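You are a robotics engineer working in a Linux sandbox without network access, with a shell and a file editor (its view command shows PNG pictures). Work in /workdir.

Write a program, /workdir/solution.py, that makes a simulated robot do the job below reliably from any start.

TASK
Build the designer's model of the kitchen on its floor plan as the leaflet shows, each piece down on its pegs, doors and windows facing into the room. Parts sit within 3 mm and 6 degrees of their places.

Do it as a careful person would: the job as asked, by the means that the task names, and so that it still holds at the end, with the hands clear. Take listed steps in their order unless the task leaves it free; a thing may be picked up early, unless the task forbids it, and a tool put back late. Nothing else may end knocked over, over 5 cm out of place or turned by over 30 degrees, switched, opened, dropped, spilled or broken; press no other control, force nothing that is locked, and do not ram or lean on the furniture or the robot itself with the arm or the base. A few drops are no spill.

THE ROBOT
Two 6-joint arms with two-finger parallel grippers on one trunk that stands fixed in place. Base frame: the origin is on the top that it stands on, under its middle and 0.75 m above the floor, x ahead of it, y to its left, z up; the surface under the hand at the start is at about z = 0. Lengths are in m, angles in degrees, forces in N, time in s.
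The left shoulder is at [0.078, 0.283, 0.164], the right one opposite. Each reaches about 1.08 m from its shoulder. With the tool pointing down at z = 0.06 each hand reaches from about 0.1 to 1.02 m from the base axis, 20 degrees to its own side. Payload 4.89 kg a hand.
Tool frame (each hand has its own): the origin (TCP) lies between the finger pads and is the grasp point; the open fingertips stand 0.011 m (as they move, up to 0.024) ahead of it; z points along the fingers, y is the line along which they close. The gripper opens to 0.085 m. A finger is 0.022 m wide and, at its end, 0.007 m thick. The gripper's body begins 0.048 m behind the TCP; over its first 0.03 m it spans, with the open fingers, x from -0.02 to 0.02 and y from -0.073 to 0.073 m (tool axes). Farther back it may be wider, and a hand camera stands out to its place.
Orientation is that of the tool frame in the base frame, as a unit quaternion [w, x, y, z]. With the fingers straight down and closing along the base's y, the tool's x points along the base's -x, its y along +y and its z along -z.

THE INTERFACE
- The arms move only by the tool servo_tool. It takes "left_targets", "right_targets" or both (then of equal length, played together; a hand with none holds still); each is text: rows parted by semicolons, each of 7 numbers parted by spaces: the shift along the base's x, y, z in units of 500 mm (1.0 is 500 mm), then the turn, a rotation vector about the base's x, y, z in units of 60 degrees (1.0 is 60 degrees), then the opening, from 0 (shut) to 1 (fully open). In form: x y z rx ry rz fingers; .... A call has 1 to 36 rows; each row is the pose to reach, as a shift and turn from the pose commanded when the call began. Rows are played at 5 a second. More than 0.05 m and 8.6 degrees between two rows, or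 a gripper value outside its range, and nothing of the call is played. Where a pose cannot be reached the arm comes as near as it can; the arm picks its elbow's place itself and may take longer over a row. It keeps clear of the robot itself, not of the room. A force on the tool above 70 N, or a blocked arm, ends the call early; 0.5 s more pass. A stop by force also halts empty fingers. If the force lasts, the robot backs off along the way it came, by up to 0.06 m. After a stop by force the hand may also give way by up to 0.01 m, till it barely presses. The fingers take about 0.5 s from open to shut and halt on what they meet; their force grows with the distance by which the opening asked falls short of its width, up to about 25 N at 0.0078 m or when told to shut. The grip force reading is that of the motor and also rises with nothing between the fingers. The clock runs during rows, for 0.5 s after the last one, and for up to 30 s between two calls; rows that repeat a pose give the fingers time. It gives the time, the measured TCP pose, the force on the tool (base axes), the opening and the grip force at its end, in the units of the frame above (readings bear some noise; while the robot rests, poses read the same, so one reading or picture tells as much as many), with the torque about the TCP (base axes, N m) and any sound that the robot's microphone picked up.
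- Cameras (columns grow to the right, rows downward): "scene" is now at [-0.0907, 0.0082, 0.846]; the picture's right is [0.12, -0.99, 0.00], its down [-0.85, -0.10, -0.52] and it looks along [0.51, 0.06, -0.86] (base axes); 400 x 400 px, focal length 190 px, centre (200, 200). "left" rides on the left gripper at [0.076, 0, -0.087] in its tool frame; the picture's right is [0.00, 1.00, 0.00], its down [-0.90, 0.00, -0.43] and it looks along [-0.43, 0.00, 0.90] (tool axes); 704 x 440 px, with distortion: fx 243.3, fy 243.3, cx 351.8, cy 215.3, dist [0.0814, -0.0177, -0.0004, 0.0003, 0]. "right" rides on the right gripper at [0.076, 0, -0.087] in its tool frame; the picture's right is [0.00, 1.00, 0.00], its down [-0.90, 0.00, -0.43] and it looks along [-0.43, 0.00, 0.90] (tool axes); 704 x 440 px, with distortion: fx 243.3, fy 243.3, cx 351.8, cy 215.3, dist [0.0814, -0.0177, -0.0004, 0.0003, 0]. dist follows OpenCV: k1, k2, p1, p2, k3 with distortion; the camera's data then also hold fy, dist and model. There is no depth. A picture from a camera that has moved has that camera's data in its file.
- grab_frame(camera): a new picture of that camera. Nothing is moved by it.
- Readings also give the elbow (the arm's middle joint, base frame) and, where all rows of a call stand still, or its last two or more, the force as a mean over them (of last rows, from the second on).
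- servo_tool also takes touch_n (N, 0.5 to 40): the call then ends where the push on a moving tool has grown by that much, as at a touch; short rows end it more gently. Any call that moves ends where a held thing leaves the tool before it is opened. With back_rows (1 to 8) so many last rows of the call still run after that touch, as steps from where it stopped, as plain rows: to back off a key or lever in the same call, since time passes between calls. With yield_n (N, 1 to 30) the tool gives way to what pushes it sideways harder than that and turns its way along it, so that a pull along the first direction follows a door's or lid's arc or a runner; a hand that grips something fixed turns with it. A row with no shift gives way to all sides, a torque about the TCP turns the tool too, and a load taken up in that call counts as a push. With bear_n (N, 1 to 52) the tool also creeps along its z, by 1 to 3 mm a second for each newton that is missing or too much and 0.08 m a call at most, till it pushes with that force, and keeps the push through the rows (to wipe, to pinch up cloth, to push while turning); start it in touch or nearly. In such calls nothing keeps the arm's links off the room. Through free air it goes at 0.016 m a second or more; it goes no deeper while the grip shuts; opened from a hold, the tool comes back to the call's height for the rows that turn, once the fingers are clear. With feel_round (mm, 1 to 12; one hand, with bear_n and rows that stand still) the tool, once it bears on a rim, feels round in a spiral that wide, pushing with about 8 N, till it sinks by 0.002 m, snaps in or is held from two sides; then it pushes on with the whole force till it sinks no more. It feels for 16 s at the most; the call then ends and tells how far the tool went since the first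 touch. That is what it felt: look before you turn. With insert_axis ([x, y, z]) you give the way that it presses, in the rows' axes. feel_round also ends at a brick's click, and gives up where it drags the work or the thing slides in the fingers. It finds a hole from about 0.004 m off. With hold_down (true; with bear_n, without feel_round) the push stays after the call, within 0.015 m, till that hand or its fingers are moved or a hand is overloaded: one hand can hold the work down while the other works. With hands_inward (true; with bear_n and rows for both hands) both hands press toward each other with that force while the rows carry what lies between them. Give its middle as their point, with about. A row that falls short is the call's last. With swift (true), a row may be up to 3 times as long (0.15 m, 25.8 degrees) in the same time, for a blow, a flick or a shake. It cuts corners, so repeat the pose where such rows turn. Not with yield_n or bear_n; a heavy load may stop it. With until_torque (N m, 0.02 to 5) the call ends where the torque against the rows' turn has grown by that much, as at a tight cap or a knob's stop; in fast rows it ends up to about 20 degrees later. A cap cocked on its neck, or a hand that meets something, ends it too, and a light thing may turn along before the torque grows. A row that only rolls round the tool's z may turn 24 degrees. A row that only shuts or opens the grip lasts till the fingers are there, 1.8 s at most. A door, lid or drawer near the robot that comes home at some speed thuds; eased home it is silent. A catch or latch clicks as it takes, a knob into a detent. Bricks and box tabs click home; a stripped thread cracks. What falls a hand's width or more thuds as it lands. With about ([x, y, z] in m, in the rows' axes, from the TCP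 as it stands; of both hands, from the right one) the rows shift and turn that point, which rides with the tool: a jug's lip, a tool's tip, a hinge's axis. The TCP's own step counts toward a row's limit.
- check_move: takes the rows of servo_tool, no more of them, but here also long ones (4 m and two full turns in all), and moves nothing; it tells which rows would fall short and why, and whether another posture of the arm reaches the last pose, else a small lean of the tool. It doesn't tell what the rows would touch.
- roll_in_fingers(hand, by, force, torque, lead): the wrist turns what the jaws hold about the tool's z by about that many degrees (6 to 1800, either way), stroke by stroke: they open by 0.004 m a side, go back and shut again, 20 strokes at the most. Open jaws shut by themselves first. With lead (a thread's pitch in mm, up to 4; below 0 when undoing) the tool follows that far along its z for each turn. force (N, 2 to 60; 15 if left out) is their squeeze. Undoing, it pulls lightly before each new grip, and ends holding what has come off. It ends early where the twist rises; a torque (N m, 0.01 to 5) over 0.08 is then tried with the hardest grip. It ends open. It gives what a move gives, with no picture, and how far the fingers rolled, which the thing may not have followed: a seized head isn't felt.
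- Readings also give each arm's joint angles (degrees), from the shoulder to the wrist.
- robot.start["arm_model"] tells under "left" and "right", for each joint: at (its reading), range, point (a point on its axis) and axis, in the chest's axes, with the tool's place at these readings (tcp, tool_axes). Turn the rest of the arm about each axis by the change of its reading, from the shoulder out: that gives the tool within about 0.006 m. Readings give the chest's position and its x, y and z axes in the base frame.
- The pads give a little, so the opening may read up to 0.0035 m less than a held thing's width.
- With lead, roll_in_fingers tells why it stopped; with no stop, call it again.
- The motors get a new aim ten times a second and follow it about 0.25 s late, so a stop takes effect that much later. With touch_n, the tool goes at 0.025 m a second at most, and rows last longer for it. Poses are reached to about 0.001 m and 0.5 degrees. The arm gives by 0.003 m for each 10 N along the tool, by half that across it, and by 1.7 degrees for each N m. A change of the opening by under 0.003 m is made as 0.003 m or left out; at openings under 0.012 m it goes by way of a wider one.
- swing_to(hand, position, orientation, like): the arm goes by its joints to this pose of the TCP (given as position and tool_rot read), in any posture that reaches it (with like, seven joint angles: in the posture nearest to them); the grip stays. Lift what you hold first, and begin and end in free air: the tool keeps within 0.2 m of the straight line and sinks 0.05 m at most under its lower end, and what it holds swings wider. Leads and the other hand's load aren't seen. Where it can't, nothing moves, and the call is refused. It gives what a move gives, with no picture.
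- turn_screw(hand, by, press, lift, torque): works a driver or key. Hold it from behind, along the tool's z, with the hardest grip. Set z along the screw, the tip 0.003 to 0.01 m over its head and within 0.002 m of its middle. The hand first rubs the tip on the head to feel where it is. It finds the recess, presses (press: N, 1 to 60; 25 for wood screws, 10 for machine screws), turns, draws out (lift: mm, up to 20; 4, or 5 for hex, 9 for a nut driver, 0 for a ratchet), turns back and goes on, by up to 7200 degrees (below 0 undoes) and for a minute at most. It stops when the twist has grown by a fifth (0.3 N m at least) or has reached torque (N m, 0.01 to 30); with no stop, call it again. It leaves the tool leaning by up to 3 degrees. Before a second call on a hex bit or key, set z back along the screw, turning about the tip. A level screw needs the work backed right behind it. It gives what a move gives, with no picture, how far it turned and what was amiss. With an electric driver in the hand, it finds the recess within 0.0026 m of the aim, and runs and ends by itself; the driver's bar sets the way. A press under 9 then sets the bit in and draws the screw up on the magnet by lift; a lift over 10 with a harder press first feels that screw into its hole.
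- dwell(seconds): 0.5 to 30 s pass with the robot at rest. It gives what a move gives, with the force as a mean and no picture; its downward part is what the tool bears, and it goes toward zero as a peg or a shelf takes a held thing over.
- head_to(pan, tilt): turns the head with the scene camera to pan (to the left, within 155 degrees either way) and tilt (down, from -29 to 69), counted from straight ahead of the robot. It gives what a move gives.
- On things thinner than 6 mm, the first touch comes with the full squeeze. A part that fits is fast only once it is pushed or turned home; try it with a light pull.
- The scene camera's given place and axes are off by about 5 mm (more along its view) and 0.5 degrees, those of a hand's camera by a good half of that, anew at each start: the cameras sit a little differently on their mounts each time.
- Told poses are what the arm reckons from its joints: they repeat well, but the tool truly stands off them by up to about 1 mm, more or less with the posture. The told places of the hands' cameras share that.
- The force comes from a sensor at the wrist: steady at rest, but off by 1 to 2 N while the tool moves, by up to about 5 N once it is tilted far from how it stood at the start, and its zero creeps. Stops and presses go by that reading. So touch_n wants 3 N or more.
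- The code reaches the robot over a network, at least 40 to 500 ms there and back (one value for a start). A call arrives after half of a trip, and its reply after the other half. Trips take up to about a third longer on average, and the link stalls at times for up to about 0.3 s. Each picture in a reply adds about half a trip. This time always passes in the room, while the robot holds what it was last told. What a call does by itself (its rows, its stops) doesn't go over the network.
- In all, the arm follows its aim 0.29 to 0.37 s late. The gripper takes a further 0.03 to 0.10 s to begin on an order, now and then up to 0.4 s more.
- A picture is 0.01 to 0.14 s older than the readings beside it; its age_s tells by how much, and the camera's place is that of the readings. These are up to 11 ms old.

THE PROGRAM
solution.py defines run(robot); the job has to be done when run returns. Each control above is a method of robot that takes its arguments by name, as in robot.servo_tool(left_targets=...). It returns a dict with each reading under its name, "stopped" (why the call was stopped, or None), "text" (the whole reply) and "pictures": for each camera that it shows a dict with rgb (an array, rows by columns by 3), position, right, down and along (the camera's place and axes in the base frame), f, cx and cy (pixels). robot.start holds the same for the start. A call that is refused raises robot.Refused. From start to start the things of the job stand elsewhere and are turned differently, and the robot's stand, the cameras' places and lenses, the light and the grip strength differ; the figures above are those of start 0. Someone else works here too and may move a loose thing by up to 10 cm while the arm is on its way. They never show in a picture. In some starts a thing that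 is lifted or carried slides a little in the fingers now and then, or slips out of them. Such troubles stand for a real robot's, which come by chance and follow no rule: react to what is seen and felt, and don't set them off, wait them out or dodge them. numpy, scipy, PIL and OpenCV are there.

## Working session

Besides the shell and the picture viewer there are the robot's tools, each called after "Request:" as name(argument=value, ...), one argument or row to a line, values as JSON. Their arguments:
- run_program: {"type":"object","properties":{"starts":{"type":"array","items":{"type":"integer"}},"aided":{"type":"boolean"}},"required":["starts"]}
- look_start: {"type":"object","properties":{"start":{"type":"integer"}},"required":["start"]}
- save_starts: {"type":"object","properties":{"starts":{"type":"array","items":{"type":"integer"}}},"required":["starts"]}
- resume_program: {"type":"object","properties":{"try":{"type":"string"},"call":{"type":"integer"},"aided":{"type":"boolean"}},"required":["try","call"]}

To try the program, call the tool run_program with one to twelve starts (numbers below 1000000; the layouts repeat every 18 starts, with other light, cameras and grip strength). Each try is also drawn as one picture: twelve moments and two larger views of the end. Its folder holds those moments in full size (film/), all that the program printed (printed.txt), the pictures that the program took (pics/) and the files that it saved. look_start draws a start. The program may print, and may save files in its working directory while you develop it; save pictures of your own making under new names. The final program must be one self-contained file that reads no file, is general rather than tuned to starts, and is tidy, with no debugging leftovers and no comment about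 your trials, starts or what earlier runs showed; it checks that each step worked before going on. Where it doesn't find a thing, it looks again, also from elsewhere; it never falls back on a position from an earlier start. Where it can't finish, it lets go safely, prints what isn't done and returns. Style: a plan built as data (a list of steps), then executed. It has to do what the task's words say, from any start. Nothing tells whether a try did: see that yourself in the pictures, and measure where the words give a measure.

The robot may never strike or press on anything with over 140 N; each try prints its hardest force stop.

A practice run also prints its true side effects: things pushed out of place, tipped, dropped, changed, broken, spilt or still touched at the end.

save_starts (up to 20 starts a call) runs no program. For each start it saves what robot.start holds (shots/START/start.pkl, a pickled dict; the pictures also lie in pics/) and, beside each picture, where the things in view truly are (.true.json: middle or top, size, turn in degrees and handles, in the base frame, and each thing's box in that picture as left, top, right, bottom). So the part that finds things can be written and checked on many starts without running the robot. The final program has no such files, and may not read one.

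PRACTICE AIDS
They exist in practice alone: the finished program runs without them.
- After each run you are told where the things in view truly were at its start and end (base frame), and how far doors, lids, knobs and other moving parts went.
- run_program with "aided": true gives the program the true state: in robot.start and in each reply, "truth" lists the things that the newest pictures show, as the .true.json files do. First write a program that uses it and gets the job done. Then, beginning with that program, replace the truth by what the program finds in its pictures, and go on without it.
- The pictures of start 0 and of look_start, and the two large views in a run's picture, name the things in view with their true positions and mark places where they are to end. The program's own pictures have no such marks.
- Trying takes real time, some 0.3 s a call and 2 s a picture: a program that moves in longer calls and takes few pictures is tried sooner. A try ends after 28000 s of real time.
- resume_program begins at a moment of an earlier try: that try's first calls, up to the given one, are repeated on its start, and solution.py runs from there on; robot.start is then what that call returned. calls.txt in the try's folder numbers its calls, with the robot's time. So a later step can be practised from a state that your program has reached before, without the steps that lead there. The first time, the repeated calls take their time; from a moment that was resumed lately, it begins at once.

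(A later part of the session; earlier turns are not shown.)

View /workdir/o.png

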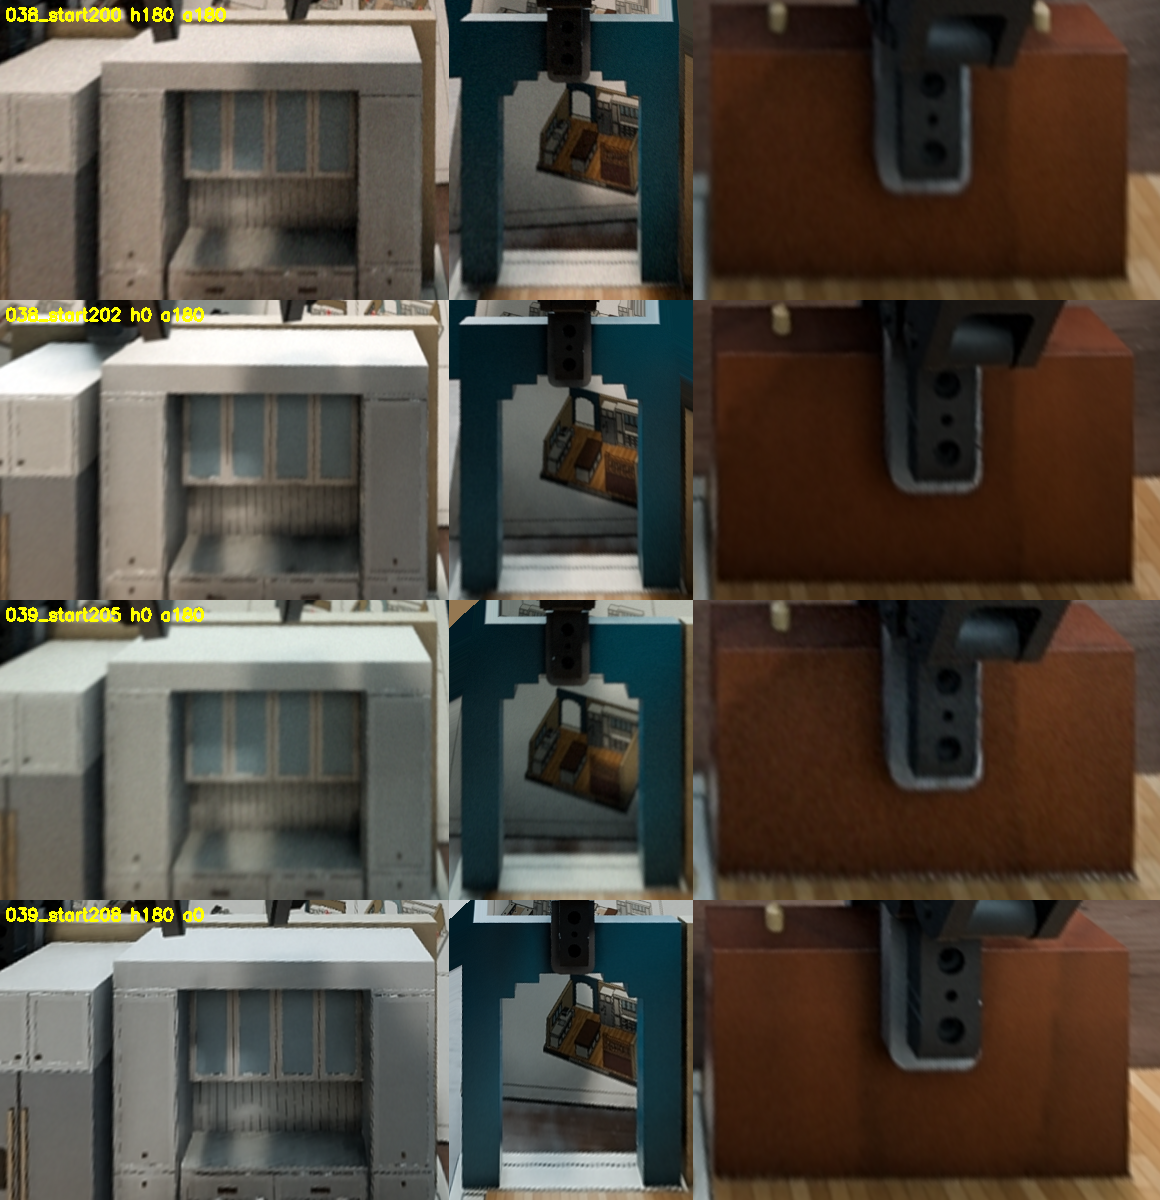

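```bash
cd /workdir/dev; wc -l m_*.py; cat m_base.py m_solid.py
```

```text
   145 m_arm.py
    71 m_base.py
   115 m_body.py
   178 m_detect.py
   101 m_face.py
   154 m_find.py
    79 m_floor.py
   158 m_grip.py
   291 m_hand.py
   148 m_kit.py
    74 m_lean.py
    75 m_move.py
   166 m_plan.py
   236 m_site.py
    96 m_solid.py
   346 m_view.py
   170 m_work.py
  2603 total
import collections
import contextlib
import functools
import heapq
import itertools
from dataclasses import dataclass, field, replace

import cv2
import numpy as np
from scipy import ndimage
from scipy.spatial.transform import Rotation

# ----------------------------------------------------------------------------
# Geometry.  A pose is a 4 x 4 matrix; lengths are in m and angles in degrees.
# ----------------------------------------------------------------------------

MM = 0.001
X, Y, Z = np.eye(3)


def turn(rotvec):
    return Rotation.from_rotvec(np.radians(rotvec)).as_matrix()


def rotvec_of(matrix):
    return np.degrees(Rotation.from_matrix(matrix[:3, :3]).as_rotvec())


def pose(position=(0, 0, 0), axes=np.eye(3)):
    result = np.eye(4)
    result[:3, :3], result[:3, 3] = axes, position
    return result


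def flat_pose(x, y, z, yaw):
    return pose((x, y, z), turn(yaw * Z))


def inv(frame):
    return pose(-frame[:3, :3].T @ frame[:3, 3], frame[:3, :3].T)


def apply(frame, points):
    return np.asarray(points) @ frame[:3, :3].T + frame[:3, 3]


def shifted(frame, shift):
    return pose(frame[:3, 3] + shift, frame[:3, :3])


def yaw_of(frame):
    return np.degrees(np.arctan2(frame[1, 0], frame[0, 0]))


def wrap(angle):
    return (angle + 180) % 360 - 180


def unit(vectors):
    return vectors / np.maximum(np.linalg.norm(vectors, axis=-1, keepdims=True), 1e-12)


def cross(a, b):
    return np.array([a[1] * b[2] - a[2] * b[1], a[2] * b[0] - a[0] * b[2], a[0] * b[1] - a[1] * b[0]])


def spaced(start, end, step):
    """Points from start to end, at most a step apart."""
    way = np.subtract(end, start)
    count = max(int(np.ceil(np.sqrt(way @ way) / step)), 1)
    return start + np.arange(count + 1)[:, None] / count * way


CORNERS = np.array(list(itertools.product((-1, 1), repeat=3)))


class Boxes:
    """A set of turned boxes: their middles, axes and half sizes."""

    def __init__(self, middles=(), axes=(), halves=()):
        self.middles = np.reshape(middles, (-1, 3))
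        self.axes = np.reshape(axes, (-1, 3, 3))
        self.halves = np.reshape(halves, (-1, 3))

    @classmethod
    def spanning(cls, *spans):
        """Boxes from (x0, x1, y0, y1, z0, z1), given in mm."""
        ends = np.reshape(spans, (-1, 3, 2)) * MM
        return cls(ends.mean(2), [np.eye(3)] * len(ends), np.ptp(ends, axis=2) / 2)

    def __len__(self):
        return len(self.middles)

    def __add__(self, other):
        return Boxes(*(np.concatenate([getattr(self, name), getattr(other, name)])
                       for name in ("middles", "axes", "halves")))

    def __getitem__(self, index):
        return Boxes(self.middles[index], self.axes[index], self.halves[index])

    def at(self, frame):
        return Boxes(apply(frame, self.middles), frame[:3, :3] @ self.axes, self.halves)

    def grown(self, margin):
        return Boxes(self.middles, self.axes, self.halves + margin)

    def widened(self, margin):
        """The boxes grown sideways only."""
        return Boxes(self.middles, self.axes, self.halves + margin * np.sqrt(np.maximum(1 - self.axes[:, 2] ** 2, 0)))

    def corners(self):
        return self.middles[:, None] + (CORNERS * self.halves[:, None]) @ self.axes.transpose(0, 2, 1)

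    def distances(self, points):
        """Distance of each point from each box, as boxes by points."""
        local = (np.reshape(points, (1, -1, 3)) - self.middles[:, None]) @ self.axes
        return np.linalg.norm(np.maximum(np.abs(local) - self.halves[:, None], 0), axis=2)

    def hide(self, eye, points):
        """Which of the points lie behind or inside a box, as seen from the eye."""
        origin = (eye - self.middles)[:, None] @ self.axes
        ways = (points - eye) @ self.axes + 1e-12
        near = (-np.sign(ways) * self.halves[:, None] - origin) / ways
        far = (np.sign(ways) * self.halves[:, None] - origin) / ways
        enter, leave = near.max(2), far.min(2)
        return ((enter < leave) & (enter < 1) & (leave > 0)).any(0)

    def gap(self, other, enough=0.05):
        """The least gap to the other boxes, below zero where they overlap."""
        if not len(self) or not len(other):
            return enough
        reach = np.linalg.norm(self.halves, axis=1)
        theirs, mine = np.nonzero(other.distances(self.middles) - reach < enough)
        if not len(mine):
            return enough
        first, second = self.axes[mine].transpose(0, 2, 1), other.axes[theirs].transpose(0, 2, 1)
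        crossed = unit(np.cross(first[:, :, None], second[:, None]).reshape(-1, 9, 3))
        ways = np.concatenate([first, second, crossed], axis=1)
        apart = np.abs(ways @ (other.middles[theirs] - self.middles[mine])[:, :, None])
        apart -= np.abs(ways @ self.axes[mine]) @ self.halves[mine][:, :, None]
        apart -= np.abs(ways @ other.axes[theirs]) @ other.halves[theirs][:, :, None]
        apart[np.linalg.norm(ways, axis=2) < 0.5] = -np.inf
        return min(enough, apart.max(axis=1).min())


@dataclass
class Balls:
    """A set of balls, which stands for the round links of an arm."""
    middles: np.ndarray
    radii: np.ndarray

    def __add__(self, other):
        return Balls(np.vstack([self.middles, other.middles]), np.r_[self.radii, other.radii])

    def gap(self, other):
        if isinstance(other, Boxes):
            return (other.distances(self.middles) - self.radii).min(initial=1.0)
        apart = np.linalg.norm(self.middles[:, None] - other.middles, axis=2)
        return (apart - self.radii[:, None] - other.radii).min()

    def hide(self, eye, points):
        """Which of the points lie behind the links, whose joints show slimmer than the room that they take."""
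        ways, offsets = unit(points - eye), self.middles - eye
        along = ways @ offsets.T
        aside = (offsets ** 2).sum(1) - along ** 2
        before = along < np.linalg.norm(points - eye, axis=1)[:, None]
        return ((aside < (0.6 * self.radii + 0.019) ** 2) & (along > 0) & before).any(1)
```

```bash
cd /workdir/dev; cat m_hand.py m_work.py
```

```text
# ----------------------------------------------------------------------------
# Taking pieces and putting them down
# ----------------------------------------------------------------------------

LAST_LOOK, FIRST_LIFT, OVER_PEGS = 55 * MM, 12 * MM, 8 * MM
FIRM_SQUEEZE, WEAK_LEVER, CLEAR_ODDS = 27.5, 62 * MM, 12
# The heights over its place at which a load must meet less than one force, and by which it must meet the other.
FREE_HEIGHTS, BLOCKED = np.array([4.6, 3.6, 2.5]) * MM, 3.3
HOME_HEIGHTS, BORNE = np.array([-1.2, -2.4, -3.6]) * MM, 1.6
# Where the pushes aim beside the place, in mm; before each group the load is looked at anew from higher up.
NUDGES = (((0, 0), (0, 0), (1.1, 0), (-1.1, 0), (0, 1.1), (0, -1.1)),
          ((0, 0), (1.2, 1.2), (-1.2, -1.2), (1.2, -1.2), (-1.2, 1.2)),
          ((0, 0), (2.4, 0), (-2.4, 0), (0, 2.4), (0, -2.4)))


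@dataclass(eq=False)
class Load:
    """A piece in a hand."""
    piece: Piece
    transfer: Transfer
    hold: np.ndarray         # the piece's pose in the tool's frame
    faced: bool = False      # whether it has been seen to be held the right way round

    @property
    def across(self):
        """The axis of the piece along which the fingers close."""
        return np.eye(3)[np.abs(self.hold[1, :3]).argmax()]

    def fit(self, views, tool, others):
        """Fit the piece as it was held, unless the views show it clearly better slid or tipped in the fingers."""
        kind, grip, loose = self.piece.kind, self.transfer.grip, np.r_[1 - self.across, self.across] > 0
        gripped, pads = tool @ inv(grip.tool) @ pose(grip.contact), hand_at(tool, grip.width)[:2]
        change = pose(-grip.contact) @ grip.tool @ self.hold @ pose(grip.contact)

        def fit_from(slide, doubt, radii):
            start = nudged(gripped, loose * slide) @ pose(-grip.contact)
            doubts = np.where(loose, doubt, np.repeat([0.7, 0.4], 3)) * np.repeat([MM, 1], 3)
            return fit_pose(kind.outline, views, start, doubts, radii, others, grip.contact)

        held = np.r_[change[:3, 3], rotvec_of(change)]
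        steps = np.diag(np.repeat([5 * MM, 6], 3))[loose]
        sags = np.outer(np.arange(0, 31, 5) * MM, np.r_[-gripped[2, :3], 0, 0, 0])
        swings = np.outer(range(-60, 61, 8), steps[-1] / 6)
        best = fit_from(held, 1.5, (3, 2, 1.5, 1.5))
        for good, starts in ((0.87, (held, *held + steps, *held - steps, *sags)),
                             (0.66, (*swings, *swings + sags[2], *2 * steps, *-2 * steps))):
            if best.even_share < good:
                rivals = [fit_from(start, 4, (7, 4, 2.5, 1.5, 1.5)) for start in starts]
                rivals = [rival for rival in rivals if rival.merit > best.merit + 0.16 / len(views)
                          and rival.odds > best.odds + CLEAR_ODDS and pads.gap(kind.blocks.at(rival.pose)) < MM]
                best = max(rivals, key=lambda rival: rival.merit, default=best)
        return best


def is_seated(kind, frame, place):
    """Whether a piece at a pose has its holes down over the pegs of a place."""
    misses = apply(frame, kind.hole_points) - apply(place, kind.hole_points)
    return np.linalg.norm(misses[:, :2], axis=1).max() < 4 * MM and np.abs(misses[:, 2]).max() < 3.3 * MM


class Handler(Finder):
    def __init__(self, robot):
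        super().__init__(robot)
        self.shunned = []        # the grips that have failed: the arm, the tool's pose and how far to keep from it
        self.restaged = []       # the pieces that have been moved to a better place
        self.weak = False        # whether the grip is too weak to hold a wall by its end

    def plan(self, piece, grips, goals, focus):
        """The best transfer of a piece to one of the goals for which the arms find their ways, or None."""
        things, shunned = self.site.things(piece), list(self.shunned)
        grips = [grip for grip in grips if not self.weak or np.linalg.norm(grip.contact[:2]) < WEAK_LEVER]

        @functools.lru_cache(maxsize=None)
        def may_park(arm, number):
            return self.waiting_pose(arm, arm.other.parks[number]) is not None

        for transfer in itertools.islice(transfers(piece, grips, goals, self.arms, may_park, things, focus, shunned), 12):
            arm, grip, tool = transfer.arm, transfer.grip, transfer.tool_at(piece)
            laden = Room(arm, things, transfer.park, piece.kind.solid.at(inv(grip.tool)), grip.width)
            laden.allow(shifted(tool, FIRST_LIFT * Z), True)
            hover = self.room(arm, transfer.park, transfer.opening).above(tool)
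            if (self.gets_to(arm, hover, transfer.park, transfer.opening)
                    and laden.way(shifted(tool, FIRST_LIFT * Z), laden.above(transfer.goal @ grip.tool)) is not None):
                return transfer
            shunned.append((arm, tool, 0.02))
        return None

    def approach(self, piece, transfer):
        """Bring the open hand over a piece, and see on the way that it is still there."""
        arm, site = transfer.arm, self.site
        self.make_way(arm, transfer.park)
        arm.opening, room = transfer.opening, self.room(arm)
        hover = room.above(transfer.tool_at(piece))
        high = shifted(hover, (SAFE_HEIGHT - hover[2, 3]) * Z)
        if high[2, 3] > hover[2, 3] + 0.03 and room.passable(hover, high):
            self.go(arm, high)
            site.note(arm.look())
            arm.move(self.room(arm).above(transfer.tool_at(piece)))
        else:
            self.go(arm, hover)
        while True:
            site.note(arm.look())
            tool = transfer.tool_at(piece)
            arm.line_up(tool, 0.2)
            if not hand_fits(tool, (transfer.grip.width, transfer.opening), site.things(piece)) or arm.falls_short(tool):
                raise Blocked(f"the fingers don't get to the {piece.kind.name}")
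            if arm.aim[2, 3] < tool[2, 3] + 1.6 * LAST_LOOK:
                return
            arm.creep(shifted(tool, LAST_LOOK * Z), 0.025)

    def pick(self, piece, transfer):
        arm, grip, site = transfer.arm, transfer.grip, self.site
        try:
            self.approach(piece, transfer)
        except Blocked:
            self.shunned.append((arm, transfer.tool_at(piece), (7 + 6 * len(self.shunned)) * MM))
            raise
        tool = transfer.tool_at(piece)
        try:
            arm.creep(tool, 0.025)
            arm.set_opening(0)
            if not -4.5 * MM < arm.width - grip.width < 2 * MM:
                site.phantoms += [replace(piece)] if arm.width < 2 * MM else []
                arm.set_opening(transfer.opening)
                raise Trouble(f"the grip on the {piece.kind.name} is amiss")
        except Trouble:
            self.shunned.append((arm, tool, 0.02))
            site.doubt(piece)
            raise
        self.weak |= arm.squeeze < FIRM_SQUEEZE
        site.take(piece)
        arm.load = Load(piece, transfer, inv(grip.tool))
        arm.move(shifted(arm.aim, FIRST_LIFT * Z), 0.1)

    def station(self, arm, goal):
        """A tool pose that holds the load near its goal, yet well clear of all things."""
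        room, tool = self.room(arm), goal @ inv(arm.load.hold)
        asides = sorted(itertools.product((0, -9 * MM, 9 * MM), repeat=2), key=np.linalg.norm)
        for rise, (x, y) in itertools.product(np.arange(16 * MM, 0.2, 4 * MM), asides):
            trial = shifted(tool, self.site.floor[:3, :3] @ (x, y, rise))
            if room.clear(trial, 4 * MM, 9 * MM):
                return trial
        raise Trouble(f"there is no room for the {arm.load.piece.kind.name}")

    def watch(self, arm, goal, earlier):
        """Bring the other hand's camera to where it sees the load, best broadside, away from the eyes of earlier looks.

        Returns whether it got there.
        """
        other, load, home = arm.other, arm.load, goal @ inv(arm.load.hold)
        rooms = [self.room(other, tool) for tool in (home, shifted(arm.aim, 0.04 * Z))]
        distances = np.array([0.13, 0.17, 0.22, 0.28]) + load.piece.kind.half.max() / 2
        blockers = self.site.sights() + arm.body(home)[0]
        for normal, eyes in (load.across, earlier), (np.cross(load.across, Z), [*earlier, apply(home, CAMERA_AT)]):
            points, normals = face_points(load.piece.kind, shifted(goal, OVER_PEGS * Z), (normal, -normal))
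            vantages = self.room(other).vantages(points, normals, blockers, distances, eyes, squareness=3)
            for tool in itertools.islice((tool for tool in vantages if all(room.clear(tool) for room in rooms)), 12):
                if self.way(other, tool) is not None:
                    self.go(other, tool)
                    earlier.append(apply(tool, CAMERA_AT))
                    return True
        return False

    def sight_load(self, arm, watched):
        """Where the load is beside the model, by its hand's camera and, if watched, by the other's."""
        load, kind, site, views = arm.load, arm.load.piece.kind, self.site, [arm.look()]
        tool = site.register(views[0], arm.cargo.at(arm.tool), True) @ arm.tool
        if watched:
            views.append(arm.other.look())
            site.register(views[-1], arm.cargo.at(arm.tool), False)
        fit = load.fit(views, tool, site.sights())
        if fit.count > 25 and fit.even_share < 0.5:
            raise Trouble(f"the {kind.name} doesn't show in the hand")
        load.hold, shown = inv(tool) @ fit.pose, Piece(kind, fit.pose)
        if np.linalg.norm(rotvec_of(load.transfer.grip.tool @ load.hold)) > MOST_TIP:
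            self.weak |= kind.racked
            raise Trouble(f"the {kind.name} has tipped in the fingers")
        if not load.faced:
            face_piece(shown, views, site.sights())
            load.faced = shown.faced
        if shown.faced and shown.pose[:3, 0] @ fit.pose[:3, 0] < 0:
            load.piece.faced = False
            raise Trouble(f"the {kind.name} seems to be held the wrong way round")
        return fit.pose

    def push(self, arm, home):
        """Push the load down, feeling the way; returns whether it went over the pegs and is borne below them."""
        free = arm.force[2]

        def force_at(height):
            end = shifted(home, height * Z)
            if arm.play(arm.between(arm.aim, end, MM, 1) + [end] * 2):
                raise Trouble(f"the {arm.side} arm was stopped over the pegs")
            return arm.force[2] - free

        return (all(force_at(height) < BLOCKED for height in FREE_HEIGHTS)
                and any(force_at(height) > BORNE for height in HOME_HEIGHTS))

    def seat(self, arm, step):
        """Bring the load over its pegs and push it down on them."""
        site, kind, watched, eyes = self.site, step.kind, False, []
        place = step.pose @ flat_pose(0, 0, 0, 30 * round(yaw_of(inv(site.floor) @ arm.load.transfer.goal) / 30))

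        def home(nudge=(0, 0)):
            seen = self.sight_load(arm, watched)
            if any(step.rests_on(suspect) for suspect in site.suspects):
                raise Trouble(f"what the {kind.name} goes on seems to have moved")
            return site.floor @ pose(np.r_[nudge, 0] * MM) @ place @ inv(seen) @ arm.tool

        for nudges in NUDGES:
            self.rise(arm)
            station = self.station(arm, site.floor @ place)
            self.go(arm, self.room(arm).above(station))
            watched = self.watch(arm, site.floor @ place, eyes) or watched
            if arm.aim[2, 3] > station[2, 3] + 0.02:
                self.sight_load(arm, watched)
                station = self.station(arm, site.floor @ place)
                arm.line_up(station, 0.2)
                arm.creep(station, 0.025)
            over = shifted(home(), OVER_PEGS * Z)
            arm.line_up(over, 0.1)
            if arm.play(arm.between(arm.aim, over, 3 * MM, 1) + [over], touch_n=TOUCH):
                continue
            for nudge in nudges:
                end = home(nudge)
                arm.line_up(end, 0.05)
                if self.push(arm, end) and is_seated(kind, self.sight_load(arm, watched), site.floor @ place):
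                    return
                arm.move(shifted(end, (OVER_PEGS + MM) * Z), 0.1)
        raise Trouble(f"the {kind.name} doesn't go on its pegs")

    def let_go(self, arm):
        load, arm.load = arm.load, None
        arm.set_opening(load.transfer.release)

    def glance_at_load(self, arm):
        arm.load.hold = inv(arm.tool) @ arm.load.fit([arm.look()], arm.tool, self.site.sights()).pose

    def set_down(self, arm, goal):
        """Put the load down on the bare table."""
        piece = arm.load.piece
        self.go(arm, self.station(arm, shifted(goal, 15 * MM * Z)))
        self.glance_at_load(arm)
        tool = goal @ inv(arm.load.hold)
        arm.line_up(tool, 0.2)
        arm.play(arm.between(arm.aim, shifted(tool, -6 * MM * Z), 1.5 * MM, 1), touch_n=3)
        self.let_go(arm)
        piece.pose, piece.level, piece.faced = goal, True, piece.faced and not piece.tumbled
        self.site.doubt(piece)
        self.rise(arm)

    def put_aside(self, arm):
        """Put the load down on a bare place, with the same side up."""
        load, site = arm.load, self.site
        self.glance_at_load(arm)
        self.rise(arm)
        held = Piece(load.piece.kind, arm.tool @ load.hold)
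        widths, room = (arm.width, load.transfer.release), self.room(arm)
        for rise, goal in itertools.product((6 * MM, 25 * MM), site.resting_places(held, held.attitude)):
            tool = shifted(goal @ inv(load.hold), rise * Z)
            if hand_fits(tool, widths, room.things) and room.reaches(tool, SPARE_GAP) and self.way(arm, room.above(tool)) is not None:
                return self.set_down(arm, goal)
        raise Trouble(f"there is no place to put the {held.kind.name}")

    def plan_rest(self, piece, attitudes, grips):
        """The best transfer of a piece to a bare place, in the first of some attitudes that allows one; or None."""
        places = (self.site.resting_places(piece, attitude) for attitude in attitudes)
        return next(filter(None, (self.plan(piece, grips, goals, goals[0][:3, 3]) for goals in places if goals)), None)

    def restagings(self, piece):
        """The transfers, or None for each that fails, that bring a piece to a bare place and nearer to upright."""
        grips = grips_for(piece.kind, tuple(piece.up))
        if piece.up[2] > 0:
            yield self.plan_rest(piece, [np.eye(3)], grips)
            yield self.plan_rest(piece, [np.eye(3)], corner_grips(piece.kind))
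            return
        yield self.plan_rest(piece, tips_toward_upright(piece), grips)
        for goal in self.site.resting_places(piece, piece.attitude)[::-5]:
            if self.plan_rest(replace(piece, pose=goal), tips_toward_upright(piece)[:1], grips):
                yield self.plan(piece, grips, [goal], goal[:3, 3])
        yield self.plan_rest(piece, [piece.attitude], grips)

    def restage(self, piece):
        """Move a piece to where it can be taken better; returns whether that could be done."""
        transfer = next(filter(None, self.restagings(piece)), None)
        if transfer:
            self.pick(piece, transfer)
            self.set_down(transfer.arm, transfer.goal)
        return transfer is not None


# ----------------------------------------------------------------------------
# Carrying out the plan
# ----------------------------------------------------------------------------

TRIES, GOOD_GRIP = 20, 0.55


class Builder(Handler):
    def mend(self):
        """After a trouble: note what has dropped, empty the hands, lift them clear and find what has moved."""
        site = self.site
        for arm in self.arms:
            if arm.dropped:
                piece = Piece(arm.load.piece.kind, arm.tool @ arm.load.hold, tumbled=True)
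                arm.load = None
                site.lose(piece)
            self.rise(arm)
        if self.holder:
            self.send_off(self.holder)
            self.put_aside(self.holder)
        if site.floor_lost:
            site.find_floor(self.look_over_plate())
        self.check([])
        if site.lost or not site.searched:
            self.find_pieces()

    @property
    def holder(self):
        return next((arm for arm in self.arms if arm.load), None)

    def plan_step(self, piece, step):
        """The best transfer of an upright piece to a step's place, or None; and the merit of its grip."""
        goals = [self.site.floor @ step.pose @ flat_pose(0, 0, 0, yaw) for yaw in step.kind.free_turns]
        transfer = self.plan(piece, grips_for(step.kind, tuple(Z)), goals, self.site.floor[:3, 3])
        return transfer, transfer.grip.merit(step.kind, (piece.pose, transfer.goal)) if transfer else -np.inf

    def fetch(self, step):
        """Take the piece for a step, or first move it to where it can be gripped better, or another off the plate."""
        site, kind = self.site, step.kind
        for _ in range(2):
            if kind not in [piece.kind for piece in site.loose] or not all(piece.sure for piece in site.loose):
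                self.find_pieces(kind)
        pieces = [piece for piece in site.loose if piece.kind is kind or site.on_plate(piece.middle)]
        if not any(piece.kind is kind for piece in pieces):
            raise GivingUp(f"the {kind.name} can't be found")
        piece = min(pieces, key=lambda piece: (piece.kind is kind, np.linalg.norm(piece.middle - site.floor[:3, 3])))
        self.face(piece)
        transfer, merit = self.plan_step(piece, step) if piece.kind is kind and piece.up[2] > 0 else (None, 0)
        if transfer and (kind.racked or piece in self.restaged or piece.faced and (
                merit > GOOD_GRIP or merit > self.plan_step(Piece(kind, transfer.goal), step)[1] - 0.2)):
            self.pick(piece, transfer)
        elif self.restage(piece):
            self.restaged.append(piece)
        elif transfer:
            self.pick(piece, transfer)
        else:
            self.shunned = []
            site.doubt(piece)
            raise Trouble(f"the {piece.kind.name} can't be taken")

    def stands(self, step, views):
        """Whether a step's piece is down on its pegs, as far as views, and more of them if need be, can tell."""
        site, kind, views = self.site, step.kind, list(views)
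        others = model_outline(tuple(done for done in site.built if done is not step)).solid.at(site.floor)
        place = site.floor @ step.pose
        points, normals = face_points(kind, place, (X, Y, Z, -X, -Y))
        for looks_left in 3, 2, 1, 0:
            fit = fit_pose(kind.outline, views, place, np.repeat([2 * MM, 1.5], 3), (5, 3, 2, 1.5), others, kind.middle)
            if fit.merit > FAINT_SHARE and is_seated(kind, fit.pose, place):
                return True
            if looks_left and self.look_at(points, normals, NEAR_LOOKS, views, others + site.leaflet):
                site.register(views[-1], Boxes(), False)
        return fit.count < 25

    def check(self, views):
        """Open the suspected steps again whose pieces have left their places; what bears a piece hasn't."""
        site = self.site
        for step in site.built:
            site.suspects |= {step for suspect in site.suspects if step.rests_on(suspect)}
        for step in reversed(site.built):
            if step in site.suspects and not any(done.rests_on(step) for done in site.built) and not self.stands(step, views):
                print(f"The {step.kind.name} isn't down on its pegs.")
                site.built = tuple(done for done in site.built if done is not step)
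                site.lose(Piece(step.kind, site.floor @ step.pose @ pose(PEG * MM * Z), tumbled=True))
                views = []
        site.suspects = set()

    def place(self, arm, step):
        """Seat the load, let go of it and see that it stays."""
        site = self.site
        self.seat(arm, step)
        self.let_go(arm)
        site.built += (step,)
        site.suspects.add(step)
        self.shunned, self.restaged, arm.barred, arm.other.barred = [], [], [], []
        self.rise(arm)
        view = arm.look()
        site.register(view, Boxes(), True)
        self.check([view])

    def inspect(self):
        """Look the whole model over."""
        site, views = self.site, self.look_over_plate()
        for view in views:
            site.register(view, Boxes(), view is views[0])
        site.suspects = set(site.built)
        self.check(views)

    def ordered(self, plan):
        """The steps in the leaflet's order; of one number, those last whose pieces will stand in a shoulder's sweep."""
        def hinders(step):
            solid = step.kind.solid.at(self.site.floor @ step.pose)
            return solid.distances([arm.shoulder for arm in self.arms]).min() < SHOULDER_SWEEP

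        return sorted(plan, key=lambda step: (step.number, hinders(step)))

    def advance(self, steps):
        """Mend what is amiss, then work on the first open step; returns whether the whole model stands."""
        self.mend()
        step = next((step for step in steps if step not in self.site.built), None)
        if step is None:
            self.inspect()
            return len(self.site.built) == len(steps)
        self.fetch(step)
        if self.holder:
            self.place(self.holder, step)
        return False

    def carry_out(self, plan):
        steps, tries = self.ordered(plan), collections.Counter()
        while tries[len(self.site.built)] < TRIES:
            tries[len(self.site.built)] += 1
            try:
                if self.advance(steps):
                    return
            except (Trouble, self.robot.Refused) as trouble:
                print(f"Trouble: {trouble}.")
        raise GivingUp("the troubles can't be mended")

    def finish(self):
        """Put down what a hand still holds, and take both hands away."""
        for arm in self.arms:
            with contextlib.suppress(Trouble, self.robot.Refused):
                if arm.load and not arm.dropped:
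                    self.put_aside(arm)
            with contextlib.suppress(Trouble, self.robot.Refused):
                if arm.load and not arm.dropped:
                    arm.play(arm.between(arm.aim, shifted(arm.aim, -arm.aim[2, 3] * Z), 3 * MM, 1), touch_n=3)
            with contextlib.suppress(Trouble, self.robot.Refused):
                if arm.load:
                    self.let_go(arm)
                self.rise(arm)
        for arm in self.arms:
            with contextlib.suppress(Trouble, self.robot.Refused):
                self.send_off(arm)


def run(robot):
    builder = Builder(robot)
    try:
        builder.survey()
        builder.carry_out(PLAN)
    except Exception as reason:
        print(f"Stopped: {reason}.")
    if builder.site:
        builder.finish()
    undone = [step.kind.name for step in PLAN if not builder.site or step not in builder.site.built]
    print(f"Not in place: {', '.join(undone)}." if undone else "The kitchen is built.")
```

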